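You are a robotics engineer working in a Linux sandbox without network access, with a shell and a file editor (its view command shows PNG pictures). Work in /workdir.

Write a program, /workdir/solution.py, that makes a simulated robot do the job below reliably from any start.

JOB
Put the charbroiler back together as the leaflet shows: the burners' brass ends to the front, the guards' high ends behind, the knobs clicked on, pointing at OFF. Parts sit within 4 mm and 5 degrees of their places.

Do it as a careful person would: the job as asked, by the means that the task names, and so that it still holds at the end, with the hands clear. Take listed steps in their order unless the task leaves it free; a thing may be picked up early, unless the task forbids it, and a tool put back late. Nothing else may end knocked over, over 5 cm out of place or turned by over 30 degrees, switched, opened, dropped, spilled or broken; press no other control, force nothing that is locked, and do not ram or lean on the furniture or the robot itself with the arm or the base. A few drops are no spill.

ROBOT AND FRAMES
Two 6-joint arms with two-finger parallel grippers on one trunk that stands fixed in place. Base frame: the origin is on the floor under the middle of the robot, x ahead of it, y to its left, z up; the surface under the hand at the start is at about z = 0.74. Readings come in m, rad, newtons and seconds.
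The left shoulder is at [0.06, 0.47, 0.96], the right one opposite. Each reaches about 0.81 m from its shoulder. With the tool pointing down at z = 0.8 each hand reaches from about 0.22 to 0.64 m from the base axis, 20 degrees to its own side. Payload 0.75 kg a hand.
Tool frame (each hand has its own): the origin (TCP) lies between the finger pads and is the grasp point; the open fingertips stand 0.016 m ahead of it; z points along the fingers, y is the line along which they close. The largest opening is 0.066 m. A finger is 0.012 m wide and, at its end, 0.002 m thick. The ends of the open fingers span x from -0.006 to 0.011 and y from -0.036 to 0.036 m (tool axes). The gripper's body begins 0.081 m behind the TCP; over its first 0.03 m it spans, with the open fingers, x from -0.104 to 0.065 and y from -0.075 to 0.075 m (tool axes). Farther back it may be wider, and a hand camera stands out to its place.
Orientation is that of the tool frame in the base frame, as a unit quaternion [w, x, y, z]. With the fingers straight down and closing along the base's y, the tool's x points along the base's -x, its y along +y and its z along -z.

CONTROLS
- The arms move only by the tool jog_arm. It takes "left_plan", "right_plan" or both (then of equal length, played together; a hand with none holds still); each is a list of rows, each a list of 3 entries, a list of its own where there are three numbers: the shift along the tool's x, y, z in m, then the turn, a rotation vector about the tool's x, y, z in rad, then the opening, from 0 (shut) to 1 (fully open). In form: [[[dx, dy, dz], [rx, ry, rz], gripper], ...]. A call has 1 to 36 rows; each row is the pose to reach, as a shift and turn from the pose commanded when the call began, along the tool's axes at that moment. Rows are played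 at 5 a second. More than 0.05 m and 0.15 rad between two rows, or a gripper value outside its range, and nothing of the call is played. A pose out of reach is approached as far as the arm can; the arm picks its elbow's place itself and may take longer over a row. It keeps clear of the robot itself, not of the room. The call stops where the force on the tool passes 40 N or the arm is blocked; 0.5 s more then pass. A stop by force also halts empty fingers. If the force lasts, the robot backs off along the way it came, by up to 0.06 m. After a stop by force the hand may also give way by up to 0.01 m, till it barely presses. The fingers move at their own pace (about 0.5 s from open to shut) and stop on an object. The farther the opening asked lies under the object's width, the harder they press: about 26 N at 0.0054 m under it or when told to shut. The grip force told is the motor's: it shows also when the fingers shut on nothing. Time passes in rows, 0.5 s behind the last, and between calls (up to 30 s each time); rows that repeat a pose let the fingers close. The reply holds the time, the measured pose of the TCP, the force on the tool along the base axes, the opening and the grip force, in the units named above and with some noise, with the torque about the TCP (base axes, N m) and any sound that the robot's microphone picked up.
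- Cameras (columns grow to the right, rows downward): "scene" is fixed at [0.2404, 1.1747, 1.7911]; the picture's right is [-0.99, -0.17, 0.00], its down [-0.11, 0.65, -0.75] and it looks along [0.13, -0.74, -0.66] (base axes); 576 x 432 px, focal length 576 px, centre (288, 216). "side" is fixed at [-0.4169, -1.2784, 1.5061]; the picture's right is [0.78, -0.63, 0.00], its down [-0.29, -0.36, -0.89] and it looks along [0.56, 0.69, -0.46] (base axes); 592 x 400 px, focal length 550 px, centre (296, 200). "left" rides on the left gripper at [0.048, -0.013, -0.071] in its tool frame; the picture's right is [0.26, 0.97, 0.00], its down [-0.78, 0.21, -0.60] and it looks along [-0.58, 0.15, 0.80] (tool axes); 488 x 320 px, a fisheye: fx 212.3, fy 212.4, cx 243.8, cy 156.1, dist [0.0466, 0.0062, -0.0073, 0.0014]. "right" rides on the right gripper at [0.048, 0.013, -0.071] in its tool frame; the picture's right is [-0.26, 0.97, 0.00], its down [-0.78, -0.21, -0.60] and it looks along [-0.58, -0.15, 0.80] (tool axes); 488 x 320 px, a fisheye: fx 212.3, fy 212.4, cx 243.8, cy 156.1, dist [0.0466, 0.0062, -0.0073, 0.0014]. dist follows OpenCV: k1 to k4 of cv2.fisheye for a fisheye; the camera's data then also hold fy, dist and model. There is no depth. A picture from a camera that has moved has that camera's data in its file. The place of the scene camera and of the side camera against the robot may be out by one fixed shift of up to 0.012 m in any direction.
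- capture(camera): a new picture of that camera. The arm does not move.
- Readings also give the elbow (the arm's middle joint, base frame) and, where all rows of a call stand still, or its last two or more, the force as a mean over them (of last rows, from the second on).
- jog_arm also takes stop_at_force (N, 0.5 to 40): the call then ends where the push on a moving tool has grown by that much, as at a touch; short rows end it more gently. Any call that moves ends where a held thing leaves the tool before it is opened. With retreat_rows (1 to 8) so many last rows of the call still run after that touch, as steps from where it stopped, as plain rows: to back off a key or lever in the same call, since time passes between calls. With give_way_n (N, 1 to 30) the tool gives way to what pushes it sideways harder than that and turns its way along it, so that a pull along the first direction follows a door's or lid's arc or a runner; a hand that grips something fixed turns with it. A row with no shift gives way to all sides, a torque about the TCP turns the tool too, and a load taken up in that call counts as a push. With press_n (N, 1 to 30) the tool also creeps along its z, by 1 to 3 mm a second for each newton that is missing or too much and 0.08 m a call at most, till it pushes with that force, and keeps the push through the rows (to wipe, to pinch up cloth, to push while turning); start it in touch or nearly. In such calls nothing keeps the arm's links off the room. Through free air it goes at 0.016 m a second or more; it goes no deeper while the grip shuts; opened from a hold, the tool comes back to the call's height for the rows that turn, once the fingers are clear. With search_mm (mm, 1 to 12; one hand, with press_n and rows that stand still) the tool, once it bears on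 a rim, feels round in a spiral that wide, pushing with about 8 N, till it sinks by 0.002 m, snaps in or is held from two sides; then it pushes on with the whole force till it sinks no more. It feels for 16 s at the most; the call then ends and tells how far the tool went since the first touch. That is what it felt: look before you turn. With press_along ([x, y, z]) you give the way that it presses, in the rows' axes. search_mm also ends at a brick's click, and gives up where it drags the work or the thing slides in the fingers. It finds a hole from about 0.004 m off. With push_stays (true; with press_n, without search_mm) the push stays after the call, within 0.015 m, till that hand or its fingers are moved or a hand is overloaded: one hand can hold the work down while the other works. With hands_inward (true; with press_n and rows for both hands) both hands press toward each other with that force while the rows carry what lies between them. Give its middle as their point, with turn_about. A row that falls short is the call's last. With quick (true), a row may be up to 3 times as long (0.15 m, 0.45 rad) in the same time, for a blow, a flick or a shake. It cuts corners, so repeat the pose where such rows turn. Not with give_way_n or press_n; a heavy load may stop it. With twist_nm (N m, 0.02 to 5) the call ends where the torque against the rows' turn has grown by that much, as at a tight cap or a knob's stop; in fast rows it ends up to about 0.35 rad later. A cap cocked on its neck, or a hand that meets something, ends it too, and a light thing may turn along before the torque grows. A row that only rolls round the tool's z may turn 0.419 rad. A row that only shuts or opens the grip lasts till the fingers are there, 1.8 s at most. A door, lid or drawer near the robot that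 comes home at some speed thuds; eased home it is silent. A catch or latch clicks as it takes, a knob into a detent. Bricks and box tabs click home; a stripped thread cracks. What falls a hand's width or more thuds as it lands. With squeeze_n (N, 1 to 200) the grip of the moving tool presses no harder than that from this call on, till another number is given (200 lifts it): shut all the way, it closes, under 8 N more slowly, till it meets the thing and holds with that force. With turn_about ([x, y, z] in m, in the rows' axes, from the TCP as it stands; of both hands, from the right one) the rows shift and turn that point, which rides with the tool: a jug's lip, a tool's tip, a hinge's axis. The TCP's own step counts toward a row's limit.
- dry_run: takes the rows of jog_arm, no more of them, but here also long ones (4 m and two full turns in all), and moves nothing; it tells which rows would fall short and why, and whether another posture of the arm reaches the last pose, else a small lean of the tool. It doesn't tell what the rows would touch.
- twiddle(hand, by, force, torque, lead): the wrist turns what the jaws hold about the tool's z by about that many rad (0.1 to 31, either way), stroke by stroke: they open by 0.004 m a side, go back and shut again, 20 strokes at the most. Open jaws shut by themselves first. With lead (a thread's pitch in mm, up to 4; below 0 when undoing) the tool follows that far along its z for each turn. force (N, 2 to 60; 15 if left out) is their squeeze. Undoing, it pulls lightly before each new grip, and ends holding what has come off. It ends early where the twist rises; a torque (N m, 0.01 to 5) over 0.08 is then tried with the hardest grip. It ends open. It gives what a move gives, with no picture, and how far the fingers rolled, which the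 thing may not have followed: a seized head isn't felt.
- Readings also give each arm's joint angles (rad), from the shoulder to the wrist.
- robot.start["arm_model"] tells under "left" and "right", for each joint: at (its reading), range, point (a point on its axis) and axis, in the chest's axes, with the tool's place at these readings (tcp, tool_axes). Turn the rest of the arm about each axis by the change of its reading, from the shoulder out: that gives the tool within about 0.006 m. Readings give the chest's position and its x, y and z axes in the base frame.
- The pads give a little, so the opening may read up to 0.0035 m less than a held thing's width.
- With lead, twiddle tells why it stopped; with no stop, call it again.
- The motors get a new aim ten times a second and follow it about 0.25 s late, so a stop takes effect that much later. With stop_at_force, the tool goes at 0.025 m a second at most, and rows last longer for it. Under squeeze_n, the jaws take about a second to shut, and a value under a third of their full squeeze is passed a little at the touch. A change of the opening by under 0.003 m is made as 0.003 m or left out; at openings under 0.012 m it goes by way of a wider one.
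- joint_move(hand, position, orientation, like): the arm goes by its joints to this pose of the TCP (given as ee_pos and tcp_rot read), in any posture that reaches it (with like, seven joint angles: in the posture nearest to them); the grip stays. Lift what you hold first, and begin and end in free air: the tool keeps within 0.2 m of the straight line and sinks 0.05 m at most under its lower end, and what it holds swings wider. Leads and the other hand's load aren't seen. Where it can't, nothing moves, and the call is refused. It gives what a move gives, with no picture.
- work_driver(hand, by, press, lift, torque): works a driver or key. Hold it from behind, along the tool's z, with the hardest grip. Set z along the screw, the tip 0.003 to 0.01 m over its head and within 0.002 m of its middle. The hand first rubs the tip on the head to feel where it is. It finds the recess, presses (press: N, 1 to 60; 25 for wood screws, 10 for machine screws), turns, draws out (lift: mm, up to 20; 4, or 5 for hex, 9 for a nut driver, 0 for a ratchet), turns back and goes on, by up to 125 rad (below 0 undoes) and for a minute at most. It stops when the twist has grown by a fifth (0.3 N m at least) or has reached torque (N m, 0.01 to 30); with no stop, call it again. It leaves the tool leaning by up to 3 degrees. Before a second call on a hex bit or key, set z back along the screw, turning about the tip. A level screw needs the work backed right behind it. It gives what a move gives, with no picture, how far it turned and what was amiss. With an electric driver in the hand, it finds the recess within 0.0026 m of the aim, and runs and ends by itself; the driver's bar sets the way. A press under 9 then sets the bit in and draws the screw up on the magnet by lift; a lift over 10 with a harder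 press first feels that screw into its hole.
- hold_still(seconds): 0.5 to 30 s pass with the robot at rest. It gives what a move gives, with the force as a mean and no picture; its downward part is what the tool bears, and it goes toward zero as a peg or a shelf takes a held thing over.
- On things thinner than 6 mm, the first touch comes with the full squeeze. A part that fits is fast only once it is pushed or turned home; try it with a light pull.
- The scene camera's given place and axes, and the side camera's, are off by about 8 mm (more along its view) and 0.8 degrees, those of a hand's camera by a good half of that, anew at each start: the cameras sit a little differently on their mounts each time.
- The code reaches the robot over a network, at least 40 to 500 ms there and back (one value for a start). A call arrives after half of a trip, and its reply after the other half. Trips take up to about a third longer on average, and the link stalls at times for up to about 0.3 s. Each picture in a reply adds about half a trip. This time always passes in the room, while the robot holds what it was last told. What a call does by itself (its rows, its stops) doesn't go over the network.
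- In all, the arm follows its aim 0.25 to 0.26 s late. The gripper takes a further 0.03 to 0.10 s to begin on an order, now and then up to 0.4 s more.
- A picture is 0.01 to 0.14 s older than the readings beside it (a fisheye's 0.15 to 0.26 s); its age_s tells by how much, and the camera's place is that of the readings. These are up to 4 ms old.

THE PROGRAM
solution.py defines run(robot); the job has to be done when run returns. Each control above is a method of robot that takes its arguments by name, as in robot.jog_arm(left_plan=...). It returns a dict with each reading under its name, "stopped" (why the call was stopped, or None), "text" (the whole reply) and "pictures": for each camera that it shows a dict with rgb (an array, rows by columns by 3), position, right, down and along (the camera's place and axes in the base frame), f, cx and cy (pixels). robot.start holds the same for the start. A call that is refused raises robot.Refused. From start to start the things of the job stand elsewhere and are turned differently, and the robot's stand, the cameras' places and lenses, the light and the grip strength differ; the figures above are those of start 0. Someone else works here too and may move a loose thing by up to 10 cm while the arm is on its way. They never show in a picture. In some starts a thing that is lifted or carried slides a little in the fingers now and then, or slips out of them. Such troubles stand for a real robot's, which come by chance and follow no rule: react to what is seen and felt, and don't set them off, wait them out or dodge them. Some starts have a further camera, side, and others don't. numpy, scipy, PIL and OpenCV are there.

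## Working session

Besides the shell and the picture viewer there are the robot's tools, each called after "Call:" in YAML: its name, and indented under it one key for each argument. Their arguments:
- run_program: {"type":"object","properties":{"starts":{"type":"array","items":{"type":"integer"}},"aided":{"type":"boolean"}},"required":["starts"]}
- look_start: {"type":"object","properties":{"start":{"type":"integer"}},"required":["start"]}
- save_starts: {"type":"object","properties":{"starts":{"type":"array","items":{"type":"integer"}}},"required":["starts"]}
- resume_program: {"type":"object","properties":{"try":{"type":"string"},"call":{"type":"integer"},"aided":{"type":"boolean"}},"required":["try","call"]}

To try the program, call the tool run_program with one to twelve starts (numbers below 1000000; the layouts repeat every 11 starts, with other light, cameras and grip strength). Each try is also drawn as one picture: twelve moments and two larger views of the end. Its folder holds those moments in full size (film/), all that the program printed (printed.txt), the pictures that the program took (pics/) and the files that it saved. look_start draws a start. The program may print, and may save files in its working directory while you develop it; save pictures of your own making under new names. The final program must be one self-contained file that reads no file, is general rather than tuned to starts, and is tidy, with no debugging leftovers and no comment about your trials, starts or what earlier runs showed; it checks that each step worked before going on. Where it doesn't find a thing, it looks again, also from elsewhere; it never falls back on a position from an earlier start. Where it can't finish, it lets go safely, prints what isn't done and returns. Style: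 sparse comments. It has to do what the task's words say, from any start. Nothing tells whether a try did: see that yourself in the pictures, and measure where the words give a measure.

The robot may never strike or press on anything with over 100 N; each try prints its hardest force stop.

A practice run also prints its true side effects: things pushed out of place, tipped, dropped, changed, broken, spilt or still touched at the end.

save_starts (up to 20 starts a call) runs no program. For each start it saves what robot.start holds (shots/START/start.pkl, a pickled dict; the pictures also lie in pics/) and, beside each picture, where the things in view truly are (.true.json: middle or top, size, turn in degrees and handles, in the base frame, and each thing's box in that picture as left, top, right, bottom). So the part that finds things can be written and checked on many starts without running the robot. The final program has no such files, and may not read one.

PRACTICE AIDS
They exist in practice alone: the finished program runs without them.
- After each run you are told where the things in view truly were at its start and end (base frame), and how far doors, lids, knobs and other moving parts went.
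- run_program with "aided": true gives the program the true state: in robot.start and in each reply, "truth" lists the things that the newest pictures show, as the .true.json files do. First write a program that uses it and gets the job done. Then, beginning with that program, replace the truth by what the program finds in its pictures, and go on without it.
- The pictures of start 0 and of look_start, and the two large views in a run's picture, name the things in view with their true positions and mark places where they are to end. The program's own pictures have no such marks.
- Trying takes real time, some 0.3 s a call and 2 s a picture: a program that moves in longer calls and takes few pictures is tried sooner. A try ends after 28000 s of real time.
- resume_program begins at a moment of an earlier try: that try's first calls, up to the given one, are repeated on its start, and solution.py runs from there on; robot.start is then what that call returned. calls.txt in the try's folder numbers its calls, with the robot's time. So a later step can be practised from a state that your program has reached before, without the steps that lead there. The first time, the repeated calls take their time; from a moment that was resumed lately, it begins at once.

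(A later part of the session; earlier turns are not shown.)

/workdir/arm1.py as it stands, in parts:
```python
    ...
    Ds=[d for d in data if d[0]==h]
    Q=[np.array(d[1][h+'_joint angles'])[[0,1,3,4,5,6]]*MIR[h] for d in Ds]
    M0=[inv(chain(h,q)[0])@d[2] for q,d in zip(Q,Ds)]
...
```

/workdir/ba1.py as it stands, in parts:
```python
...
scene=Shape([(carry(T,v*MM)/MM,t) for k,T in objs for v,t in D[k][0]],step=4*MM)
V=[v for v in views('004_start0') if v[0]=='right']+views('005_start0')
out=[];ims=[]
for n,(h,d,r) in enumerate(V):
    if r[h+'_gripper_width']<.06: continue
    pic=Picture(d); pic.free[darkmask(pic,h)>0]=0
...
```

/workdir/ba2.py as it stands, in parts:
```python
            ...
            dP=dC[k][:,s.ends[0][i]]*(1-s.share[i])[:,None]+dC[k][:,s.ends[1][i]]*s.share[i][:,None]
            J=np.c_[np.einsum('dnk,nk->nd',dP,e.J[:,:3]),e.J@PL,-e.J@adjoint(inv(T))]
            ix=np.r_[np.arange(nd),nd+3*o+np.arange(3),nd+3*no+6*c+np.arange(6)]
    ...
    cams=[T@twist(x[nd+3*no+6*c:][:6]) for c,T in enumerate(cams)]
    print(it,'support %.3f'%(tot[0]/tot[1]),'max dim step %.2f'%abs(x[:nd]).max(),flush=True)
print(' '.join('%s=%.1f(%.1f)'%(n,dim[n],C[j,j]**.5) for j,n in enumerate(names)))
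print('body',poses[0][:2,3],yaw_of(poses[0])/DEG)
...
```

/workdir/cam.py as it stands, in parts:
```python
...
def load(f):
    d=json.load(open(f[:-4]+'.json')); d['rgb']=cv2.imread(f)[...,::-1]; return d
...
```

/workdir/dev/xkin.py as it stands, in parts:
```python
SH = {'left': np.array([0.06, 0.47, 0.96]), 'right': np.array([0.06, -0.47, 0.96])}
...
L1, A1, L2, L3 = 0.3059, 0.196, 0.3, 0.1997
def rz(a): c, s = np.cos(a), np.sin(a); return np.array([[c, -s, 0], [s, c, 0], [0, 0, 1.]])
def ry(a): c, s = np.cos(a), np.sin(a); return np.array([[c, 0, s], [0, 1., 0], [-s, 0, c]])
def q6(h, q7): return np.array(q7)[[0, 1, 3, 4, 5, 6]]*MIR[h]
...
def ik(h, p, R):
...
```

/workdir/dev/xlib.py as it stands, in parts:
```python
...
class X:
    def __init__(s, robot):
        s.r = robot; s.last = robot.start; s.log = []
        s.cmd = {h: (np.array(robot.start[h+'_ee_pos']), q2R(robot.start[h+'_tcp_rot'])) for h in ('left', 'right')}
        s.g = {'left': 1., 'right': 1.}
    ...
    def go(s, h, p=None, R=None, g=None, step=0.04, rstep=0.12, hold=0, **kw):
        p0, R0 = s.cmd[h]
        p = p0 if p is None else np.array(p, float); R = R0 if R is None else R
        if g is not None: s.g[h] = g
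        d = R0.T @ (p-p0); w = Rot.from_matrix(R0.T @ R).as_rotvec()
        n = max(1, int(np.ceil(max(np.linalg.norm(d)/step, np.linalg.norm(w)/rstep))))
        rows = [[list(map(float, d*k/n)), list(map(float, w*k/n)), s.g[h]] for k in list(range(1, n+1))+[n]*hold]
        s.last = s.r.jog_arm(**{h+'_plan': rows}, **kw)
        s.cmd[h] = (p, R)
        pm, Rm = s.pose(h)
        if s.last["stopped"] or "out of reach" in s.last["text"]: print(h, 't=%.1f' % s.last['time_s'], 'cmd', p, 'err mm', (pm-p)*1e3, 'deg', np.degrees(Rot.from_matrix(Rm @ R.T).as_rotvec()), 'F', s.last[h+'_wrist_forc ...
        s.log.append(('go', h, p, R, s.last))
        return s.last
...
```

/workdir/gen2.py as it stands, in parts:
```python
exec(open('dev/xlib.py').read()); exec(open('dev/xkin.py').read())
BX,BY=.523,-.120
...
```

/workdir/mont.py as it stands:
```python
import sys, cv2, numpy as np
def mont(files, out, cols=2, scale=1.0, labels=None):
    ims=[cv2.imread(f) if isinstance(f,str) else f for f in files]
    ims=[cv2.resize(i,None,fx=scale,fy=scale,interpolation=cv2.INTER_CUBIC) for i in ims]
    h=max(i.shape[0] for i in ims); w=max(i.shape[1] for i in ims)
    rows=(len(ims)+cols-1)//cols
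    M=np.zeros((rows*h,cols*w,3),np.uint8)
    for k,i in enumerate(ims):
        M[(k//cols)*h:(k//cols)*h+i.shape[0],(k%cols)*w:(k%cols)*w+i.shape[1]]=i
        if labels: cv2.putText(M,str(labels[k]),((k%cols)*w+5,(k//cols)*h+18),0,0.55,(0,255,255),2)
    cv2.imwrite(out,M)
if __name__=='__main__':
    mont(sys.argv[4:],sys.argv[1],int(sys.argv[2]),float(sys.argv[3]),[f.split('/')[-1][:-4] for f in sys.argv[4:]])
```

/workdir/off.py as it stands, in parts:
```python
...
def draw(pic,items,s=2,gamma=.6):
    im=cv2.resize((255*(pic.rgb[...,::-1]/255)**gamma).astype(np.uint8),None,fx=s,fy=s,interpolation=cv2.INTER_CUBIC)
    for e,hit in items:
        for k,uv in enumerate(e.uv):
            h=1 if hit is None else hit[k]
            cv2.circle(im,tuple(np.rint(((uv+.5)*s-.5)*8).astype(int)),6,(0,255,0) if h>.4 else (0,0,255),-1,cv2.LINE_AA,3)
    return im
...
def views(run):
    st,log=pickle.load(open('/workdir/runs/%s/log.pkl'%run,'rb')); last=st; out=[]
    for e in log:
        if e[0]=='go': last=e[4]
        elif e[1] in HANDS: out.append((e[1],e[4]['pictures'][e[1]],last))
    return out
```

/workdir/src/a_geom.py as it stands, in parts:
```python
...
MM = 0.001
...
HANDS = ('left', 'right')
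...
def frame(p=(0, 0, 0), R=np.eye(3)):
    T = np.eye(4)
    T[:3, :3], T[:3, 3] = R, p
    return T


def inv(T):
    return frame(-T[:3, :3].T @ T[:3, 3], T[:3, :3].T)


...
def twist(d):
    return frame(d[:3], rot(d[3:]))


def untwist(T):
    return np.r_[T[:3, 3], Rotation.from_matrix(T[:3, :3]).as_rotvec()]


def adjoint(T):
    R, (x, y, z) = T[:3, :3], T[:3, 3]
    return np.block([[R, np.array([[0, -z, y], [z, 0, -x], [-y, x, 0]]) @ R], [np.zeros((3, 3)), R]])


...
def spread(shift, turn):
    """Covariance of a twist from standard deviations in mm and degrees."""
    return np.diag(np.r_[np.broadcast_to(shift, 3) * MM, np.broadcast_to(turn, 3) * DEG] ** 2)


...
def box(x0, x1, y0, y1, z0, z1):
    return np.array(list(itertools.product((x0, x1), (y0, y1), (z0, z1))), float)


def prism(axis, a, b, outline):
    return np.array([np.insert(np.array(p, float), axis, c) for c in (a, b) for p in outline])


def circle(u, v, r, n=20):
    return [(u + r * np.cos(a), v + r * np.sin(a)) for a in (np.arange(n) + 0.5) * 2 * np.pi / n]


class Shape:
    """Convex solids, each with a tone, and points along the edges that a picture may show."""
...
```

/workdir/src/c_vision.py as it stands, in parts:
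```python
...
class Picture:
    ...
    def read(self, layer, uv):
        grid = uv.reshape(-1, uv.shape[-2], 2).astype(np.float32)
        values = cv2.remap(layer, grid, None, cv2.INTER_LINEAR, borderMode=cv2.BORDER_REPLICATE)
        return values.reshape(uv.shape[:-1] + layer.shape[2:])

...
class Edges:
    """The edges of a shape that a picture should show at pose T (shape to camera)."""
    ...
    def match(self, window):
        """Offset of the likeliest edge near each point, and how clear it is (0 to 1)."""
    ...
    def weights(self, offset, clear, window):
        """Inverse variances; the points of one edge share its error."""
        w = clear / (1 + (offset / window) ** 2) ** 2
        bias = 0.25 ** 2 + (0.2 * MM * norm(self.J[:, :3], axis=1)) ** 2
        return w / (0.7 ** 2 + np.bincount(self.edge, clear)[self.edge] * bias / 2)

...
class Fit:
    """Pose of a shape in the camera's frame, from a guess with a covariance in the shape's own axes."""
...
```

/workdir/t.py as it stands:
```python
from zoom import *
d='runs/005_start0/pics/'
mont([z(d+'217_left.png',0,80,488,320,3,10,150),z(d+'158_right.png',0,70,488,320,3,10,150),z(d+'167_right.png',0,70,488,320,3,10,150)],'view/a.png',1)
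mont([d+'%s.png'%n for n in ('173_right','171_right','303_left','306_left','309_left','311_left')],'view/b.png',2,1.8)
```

```bash
cd /workdir; cat > dev/finger_p.py <<'E'
FD=dict(zt=12.,xt1=9.,xt0=-.3,yt=.4,tt=1.,xk=19.5,zk=-42.,yk=6.,tk=22.,xf=-21.,zf=-61.,yf=7.5,tf=28.,cx=21.,cz=-56.,cr=9.,cy0=7.,cy1=29.,bx0=-15.,bx1=25.,by0=7.,by1=29.,bz=-81.)
def finger(d):
    g=type('D',(),d)
    tip=[(x,y,g.zt) for x in (g.xt0,g.xt1) for y in (g.yt,g.yt+g.tt)]
    yin=lambda z:g.yt+(g.yf-g.yt)*(g.zt-z)/(g.zt-g.zf)
    xfr=lambda z:g.xt0+(g.xf-g.xt0)*(g.zt-z)/(g.zt-g.zf)
    mid=[(x,y,g.zk) for x in (xfr(g.zk),g.xk) for y in (yin(g.zk),g.tk)]
    low=[(x,y,g.zf) for x in (g.xf,g.xk) for y in (g.yf,g.tf)]
    return [np.array(tip+mid+low),prism(1,g.cy0,g.cy1,circle(g.cx,g.cz,g.cr,24)),box(g.bx0,g.bx1,g.by0,g.by1,g.bz,g.zf)]
def fingers(d,w):
    return [((v+(0,w/2,0))*(1,s,1),'iron') for s in (-1,1) for v in finger(d)]
E
cat > fba.py <<'E'
exec(open('off.py').read()); exec(open('dev/finger_p.py').read())
import sys,os
def q2R(q): return Rotation.from_quat([q[1],q[2],q[3],q[0]]).as_matrix()
def toolpose(r,h): return frame(r[h+'_ee_pos'],q2R(r[h+'_tcp_rot']))
items=[]; NOM={}
for n in range(60):
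    st=pickle.load(open('shots/%d/start.pkl'%n,'rb'))
    for h in HANDS:
        p=Picture(st['pictures'][h]); items.append(((n,h),p,st[h+'_gripper_width']*1e3)); NOM.setdefault(h,[]).append(inv(toolpose(st,h))@p.pose)
for h in HANDS:
    M=np.array(NOM[h]); print(h,M[:,:3,3].mean(0)*1e3,M[:,:3,3].std(0)*1e3,M[:,:3,:3].std(0).max()); NOM[h]=frame(M[:,:3,3].mean(0),Rotation.from_matrix(M[:,:3,:3]).mean().as_matrix()); print(NOM[h][:3,:3].T.round(5).tolist())
V=views('005_start0')
for i,(h,d,r) in enumerate(V):
    if 19<=i<25 or i%4==0: items.append(((0,h),Picture(d),r[h+'_gripper_width']*1e3))
keys=sorted({k for k,_,_ in items}); dim=dict(FD); names=list(dim); nd=len(names)
mount={k:NOM[k[1]] for k in keys}; PR=np.linalg.inv(spread((2.5,2.5,5),.5))
if len(sys.argv)>2: dim,mount=pickle.load(open('fba.pkl','rb')); dim={**FD,**dim}
corn=lambda d,w:np.vstack([v for v,_ in fingers(d,w)])*MM
for it in range(int(sys.argv[1])):
    window=[4,3,2.5,2,1.5,1.][min(it+(3 if len(sys.argv)>2 else 0),5)]
    S={}; dC=np.array([(corn({**dim,n:dim[n]+.01},60)-corn(dim,60))/.01 for n in names])
    N=nd+6*len(keys); H=np.zeros((N,N)); g=np.zeros(N); ES=[]; tot=[0,0]
    for k,pic,w in items:
        w=round(w,1)
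        if w not in S: S[w]=Shape(fingers(dim,w),step=.5*MM)
    for k,pic,w in items:
        s=S[round(w,1)]
        if it in(0,2) and len(sys.argv)<3 and w>60:
            A=adjoint(mount[k]); mount[k]=inv(Fit(pic,s,inv(NOM[k[1]]),A@spread((3,3,6),.7)@A.T,backlit=True).pose)
        T=inv(mount[k]); e=Edges(pic,s,T,(),True); off,clear=e.match(window); clear=clear*e.rim; wt=e.weights(off,clear,window); i=e.index
        dP=dC[:,s.ends[0][i]]*(1-s.share[i])[:,None]+dC[:,s.ends[1][i]]*s.share[i][:,None]
        J=np.c_[np.einsum('dnk,nk->nd',dP,e.J[:,:3]),-e.J@adjoint(inv(T))]
        ix=np.r_[np.arange(nd),nd+6*keys.index(k)+np.arange(6)]
        H[np.ix_(ix,ix)]+=J.T@(J*wt[:,None])*(1 if w>60 else 5); g[ix]+=J.T@(wt*off)*(1 if w>60 else 5)
        hit=clear*np.exp(-.5*(off/.8)**2); ES.append((e,hit)); tot[0]+=hit.sum(); tot[1]+=e.rim.sum()
    for j,n in enumerate(names): H[j,j]+=1/3**2; g[j]+=(FD[n]-dim[n])/3**2
    for c,k in enumerate(keys):
        j=nd+6*c; H[j:j+6,j:j+6]+=PR; g[j:j+6]+=PR@untwist(inv(mount[k])@NOM[k[1]])
    C=np.linalg.inv(H); x=C@g
    for j,n in enumerate(names): dim[n]+=x[j]
    for c,k in enumerate(keys): mount[k]=mount[k]@twist(x[nd+6*c:][:6])
    print(it,'support %.3f'%(tot[0]/tot[1]),'max dim step %.2f'%abs(x[:nd]).max(),flush=True)
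print(' '.join('%s=%.1f(%.1f)'%(n,dim[n],C[j,j]**.5) for j,n in enumerate(names)))
E=np.array([untwist(inv(NOM[k[1]])@mount[k])*[1e3,1e3,1e3,57,57,57] for k in keys]); print(E[:2],E[::2].mean(0),E[1::2].mean(0),E.std(0),abs(E).max(0))
pickle.dump((dim,mount),open('fba.pkl','wb'))
mont([draw(items[i][1],[ES[i]],1.6) for i in (2,5,8,125,126,127,128,130,133)],'view/a.png',3)
E
time python fba.py 10
```

```text
left [ 47.976 -12.805 -71.098] [0.609 0.507 0.387] 0.0011146524107367363
[[0.25591, 0.9667, -0.00057], [-0.77595, 0.20506, -0.59653], [-0.57655, 0.1531, 0.80259]]
right [ 48.057  12.726 -70.285] [0.319 0.377 0.198] 0.001071848429784626
[[-0.25601, 0.96667, 0.00022], [-0.7758, -0.20533, -0.59664], [-0.57671, -0.15292, 0.80251]]
0 support 0.197 max dim step 3.84
1 support 0.270 max dim step 2.21
2 support 0.300 max dim step 3.23
3 support 0.413 max dim step 4.37
4 support 0.476 max dim step 3.11
5 support 0.521 max dim step 1.28
6 support 0.552 max dim step 2.01
7 support 0.572 max dim step 1.03
8 support 0.586 max dim step 0.53
9 support 0.598 max dim step 0.49
zt=14.9(0.4) xt1=9.0(0.3) xt0=-0.9(0.3) yt=0.0(0.0) tt=2.2(0.1) xk=19.8(0.6) zk=-39.7(2.7) yk=6.0(3.0) tk=26.1(1.2) xf=-26.9(0.3) zf=-56.9(0.4) yf=7.3(0.1) tf=28.0(3.0) cx=17.8(0.3) cz=-50.3(0.4) cr=9.8(0.1) cy0=7.8(0.1) cy1=27.3(0.2) bx0=-18.4(0.3) bx1=22.7(0.3) by0=7.9(0.1) by1=28.6(0.3) bz=-81.0(3.0)
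[[ 0.989 -1.229 -8.386 -0.6    0.127  0.019]
 [-1.515  1.594  6.093 -0.059 -0.005  0.194]] [ 0.31  -0.277  0.203 -0.03   0.147  0.06 ] [ 0.163  0.262 -1.065  0.004  0.043  0.034] [2.552 2.616 4.507 0.253 0.192 0.27 ] [ 6.813  6.468 11.886  0.83   0.828  0.99 ]
real	0m56.712s
user	1m33.942s
sys	0m3.331s
```

View /workdir/view/a.png

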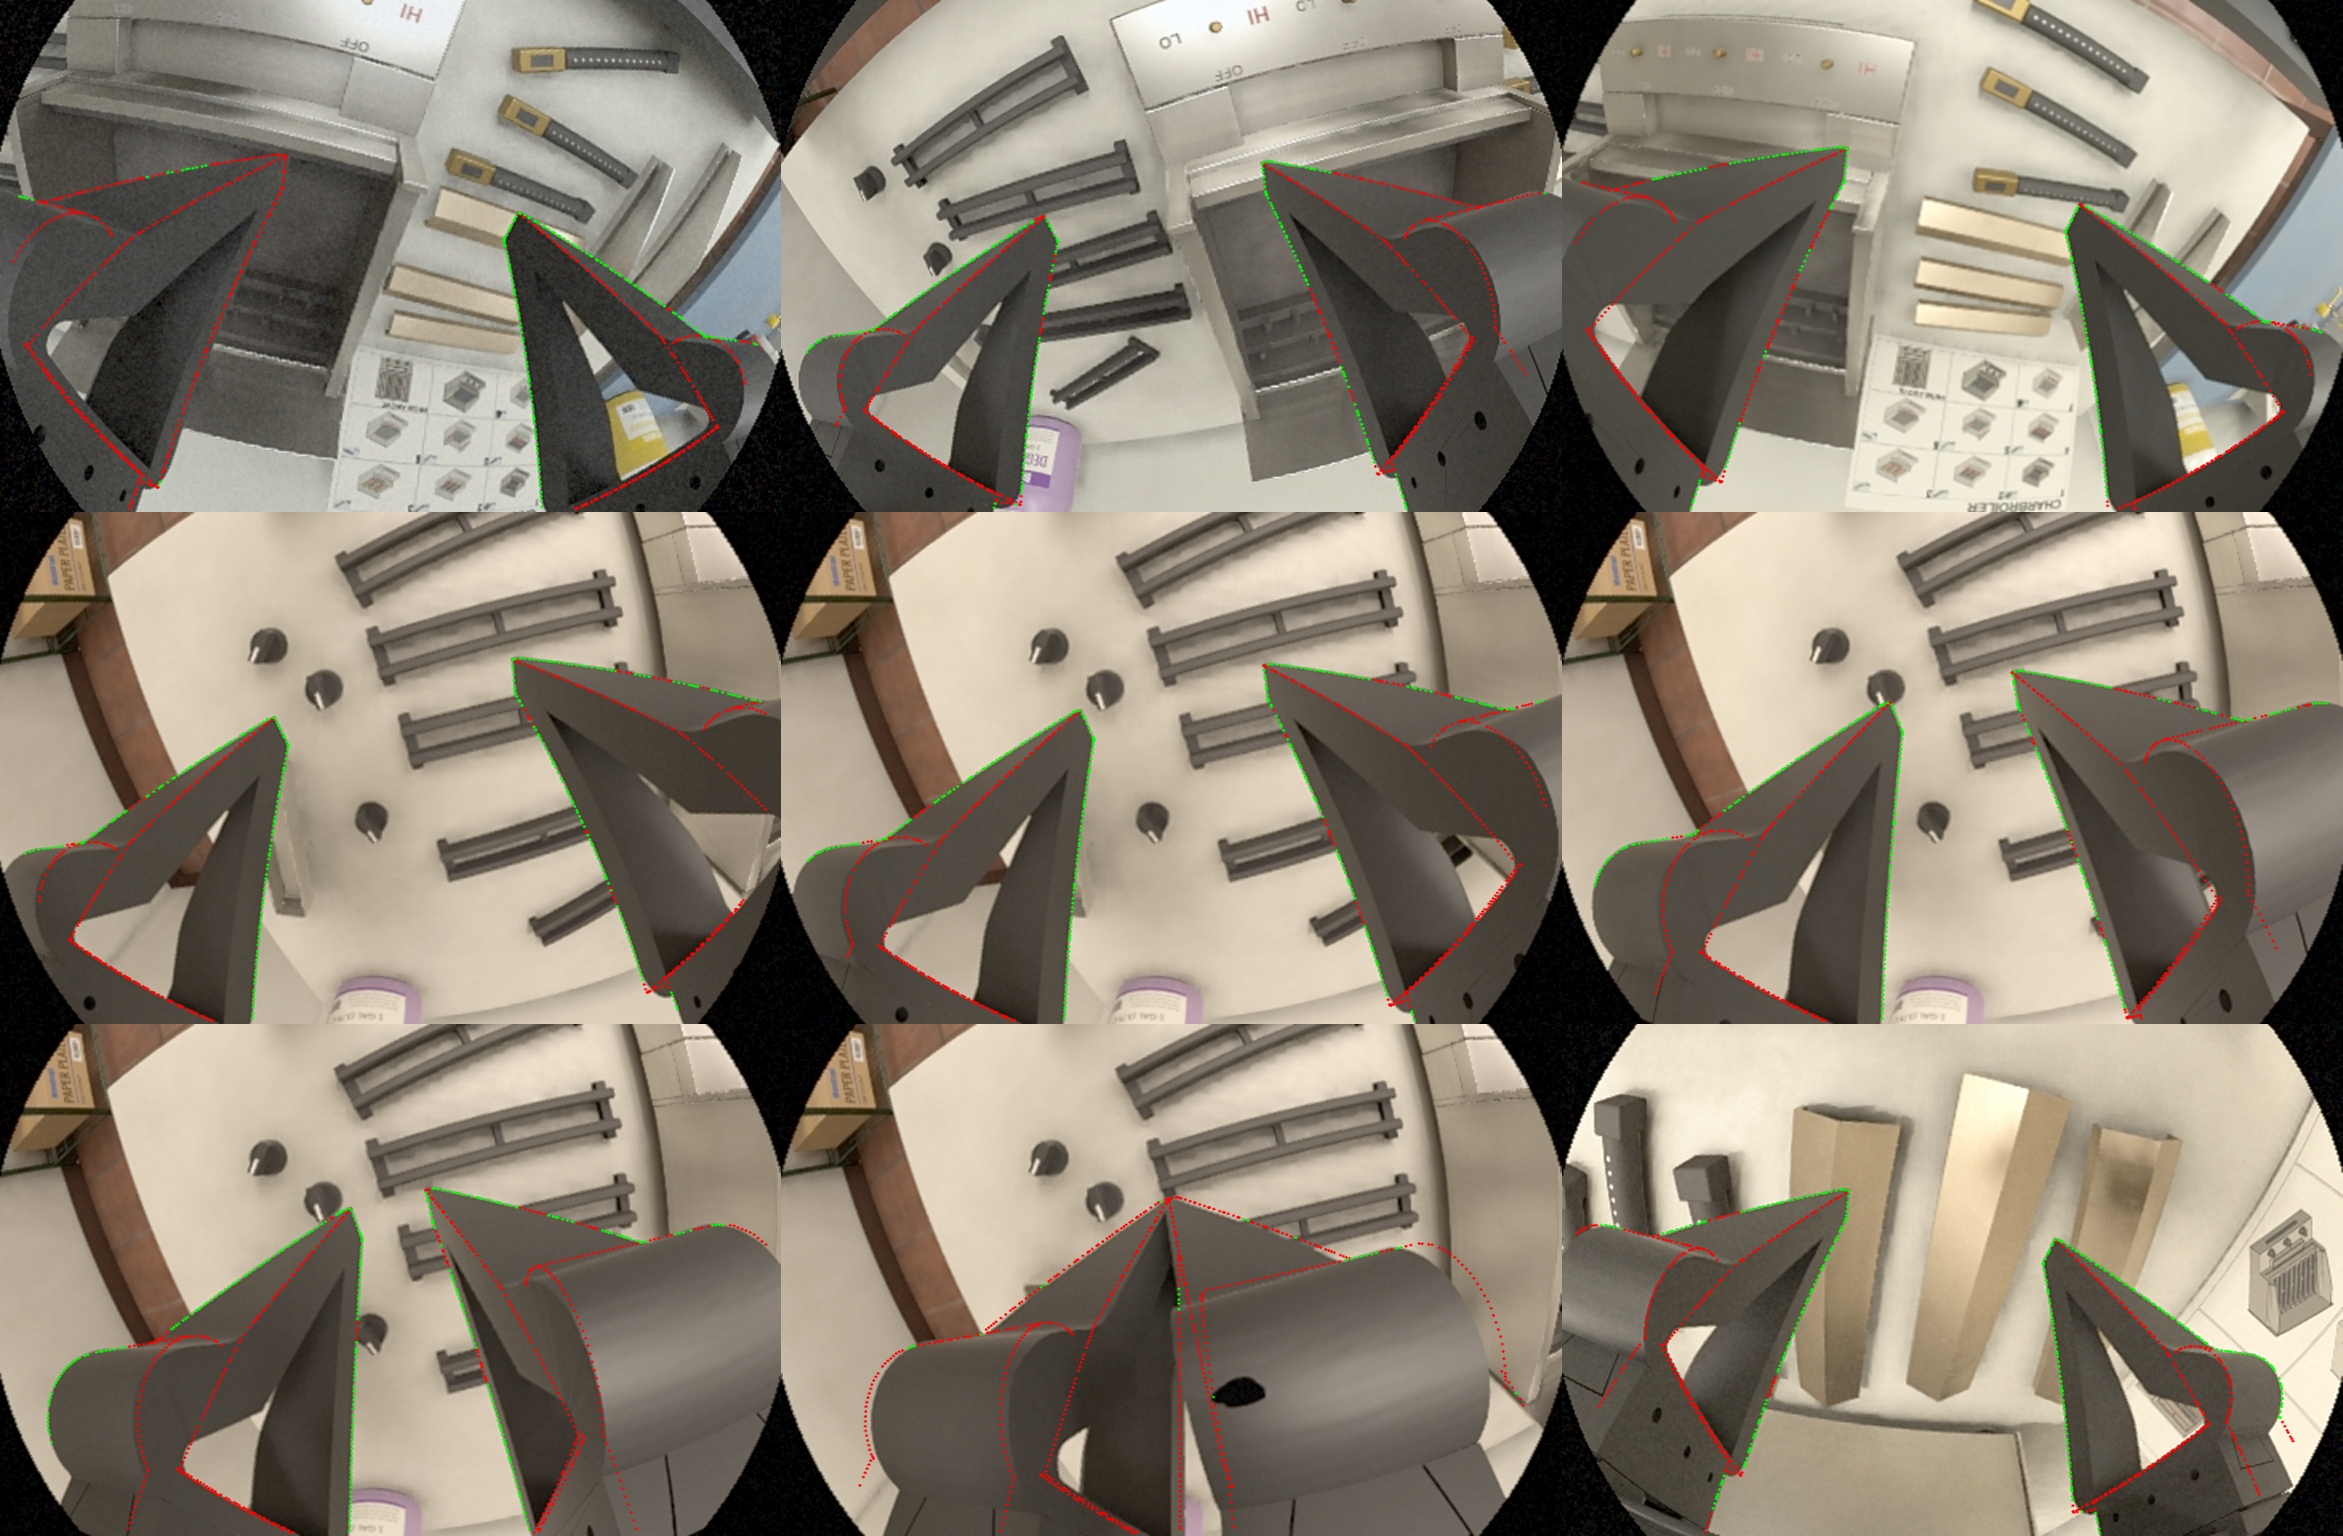

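```bash
cd /workdir; python fba.py 6 c | tail -3 | cut -c1-600; cat > lag.py <<'E'
exec(open('dev/xlib.py').read()); exec(open('dev/xkin.py').read())
import sys
from mont import mont
def chain(h,q):
    B=rz(q[0]); F=B@ry(q[1]+q[2]); G=F@rz(q[3]); R=G@ry(q[4])@rz(q[5])
    s=SH[h]; e=s+B@ry(q[1]+A1)[:,2]*L1; w=e+F[:,2]*L2
    return w+R[:,2]*L3,R,np.array([s,s,e,w,w,w]),np.array([[0,0,1],B[:,1],B[:,1],F[:,2],G[:,1],R[:,2]])
def grav(h,q):
    p,R,P,A=chain(h,q); ms=[(1.5,(P[0]+P[2])/2,2),(1.0,(P[2]+P[3])/2,3),(.9,p-R[:,2]*.13,6)]
    return np.array([sum(m*A[j]@np.cross(c-P[j],[0,0,-9.81]) for m,c,n in ms if j<n) for j in range(6)])
ims=[]
for run,h in (('004_start0','right'),('005_start0','right'),('005_start0','left')):
    st,log=pickle.load(open('runs/%s/log.pkl'%run,'rb')); qp=q6(h,st[h+'_joint angles']); rows=[]
    for e in log:
        if e[0]=='go' and e[1]==h:
            if 'out of reach' in e[4]['text'] or e[4]['stopped']: print('break',len(rows)); break
            q=q6(h,e[4][h+'_joint angles']); c=ik(h,e[2],e[3])
            if c is not None: rows.append((q-c,q-qp,grav(h,q),q))
            qp=q
    E,D,G,Q=map(np.array,zip(*rows))
    for j in range(6):
        im=np.full((260,300,3),255,np.uint8); x=G[:,j] if j in(1,2,3,4) else Q[:,j]; lo,hi=x.min(),x.max()
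        for v in range(-40,61,10): cv2.line(im,(0,150-int(v*2.5)),(300,150-int(v*2.5)),(200,200,200) if v else (0,0,0))
        for e,d,xx in zip(E[:,j],D[:,j],x):
            cv2.circle(im,(int(10+280*(xx-lo)/(hi-lo)),int(150-e*2500)),2 if abs(d)<.06 else 3,(0,0,255) if d>.004 else (255,0,0) if d<-.004 else (0,160,0),-1)
        cv2.putText(im,'%s q%d x %.2f..%.2f'%(h,j,lo,hi),(3,255),0,.45,(0,0,0)); ims.append(im)
mont(ims,'view/a.png',6)
E
python lag.py
```

```text
zt=15.0(0.4) xt1=9.0(0.3) xt0=-0.9(0.3) yt=0.0(0.0) tt=2.1(0.1) xk=19.8(0.6) zk=-40.0(2.7) yk=6.0(3.0) tk=26.4(1.2) xf=-27.1(0.3) zf=-57.5(0.4) yf=7.3(0.1) tf=28.0(3.0) cx=18.1(0.3) cz=-50.5(0.4) cr=9.8(0.1) cy0=7.8(0.5) cy1=26.4(0.1) bx0=-18.3(0.3) bx1=22.5(0.3) by0=7.8(0.1) by1=28.5(0.3) bz=-81.0(3.0)
[[ 1.123 -1.312 -8.354 -0.645  0.046  0.06 ]
 [-1.412  1.574  6.169 -0.061 -0.068  0.232]] [ 0.26  -0.282  0.146 -0.032  0.152  0.042] [ 0.182  0.246 -1.015  0.007  0.036  0.054] [2.576 2.653 4.512 0.24  0.186 0.262] [ 6.843  6.423 11.71   0.751  0.699  0.776]
```

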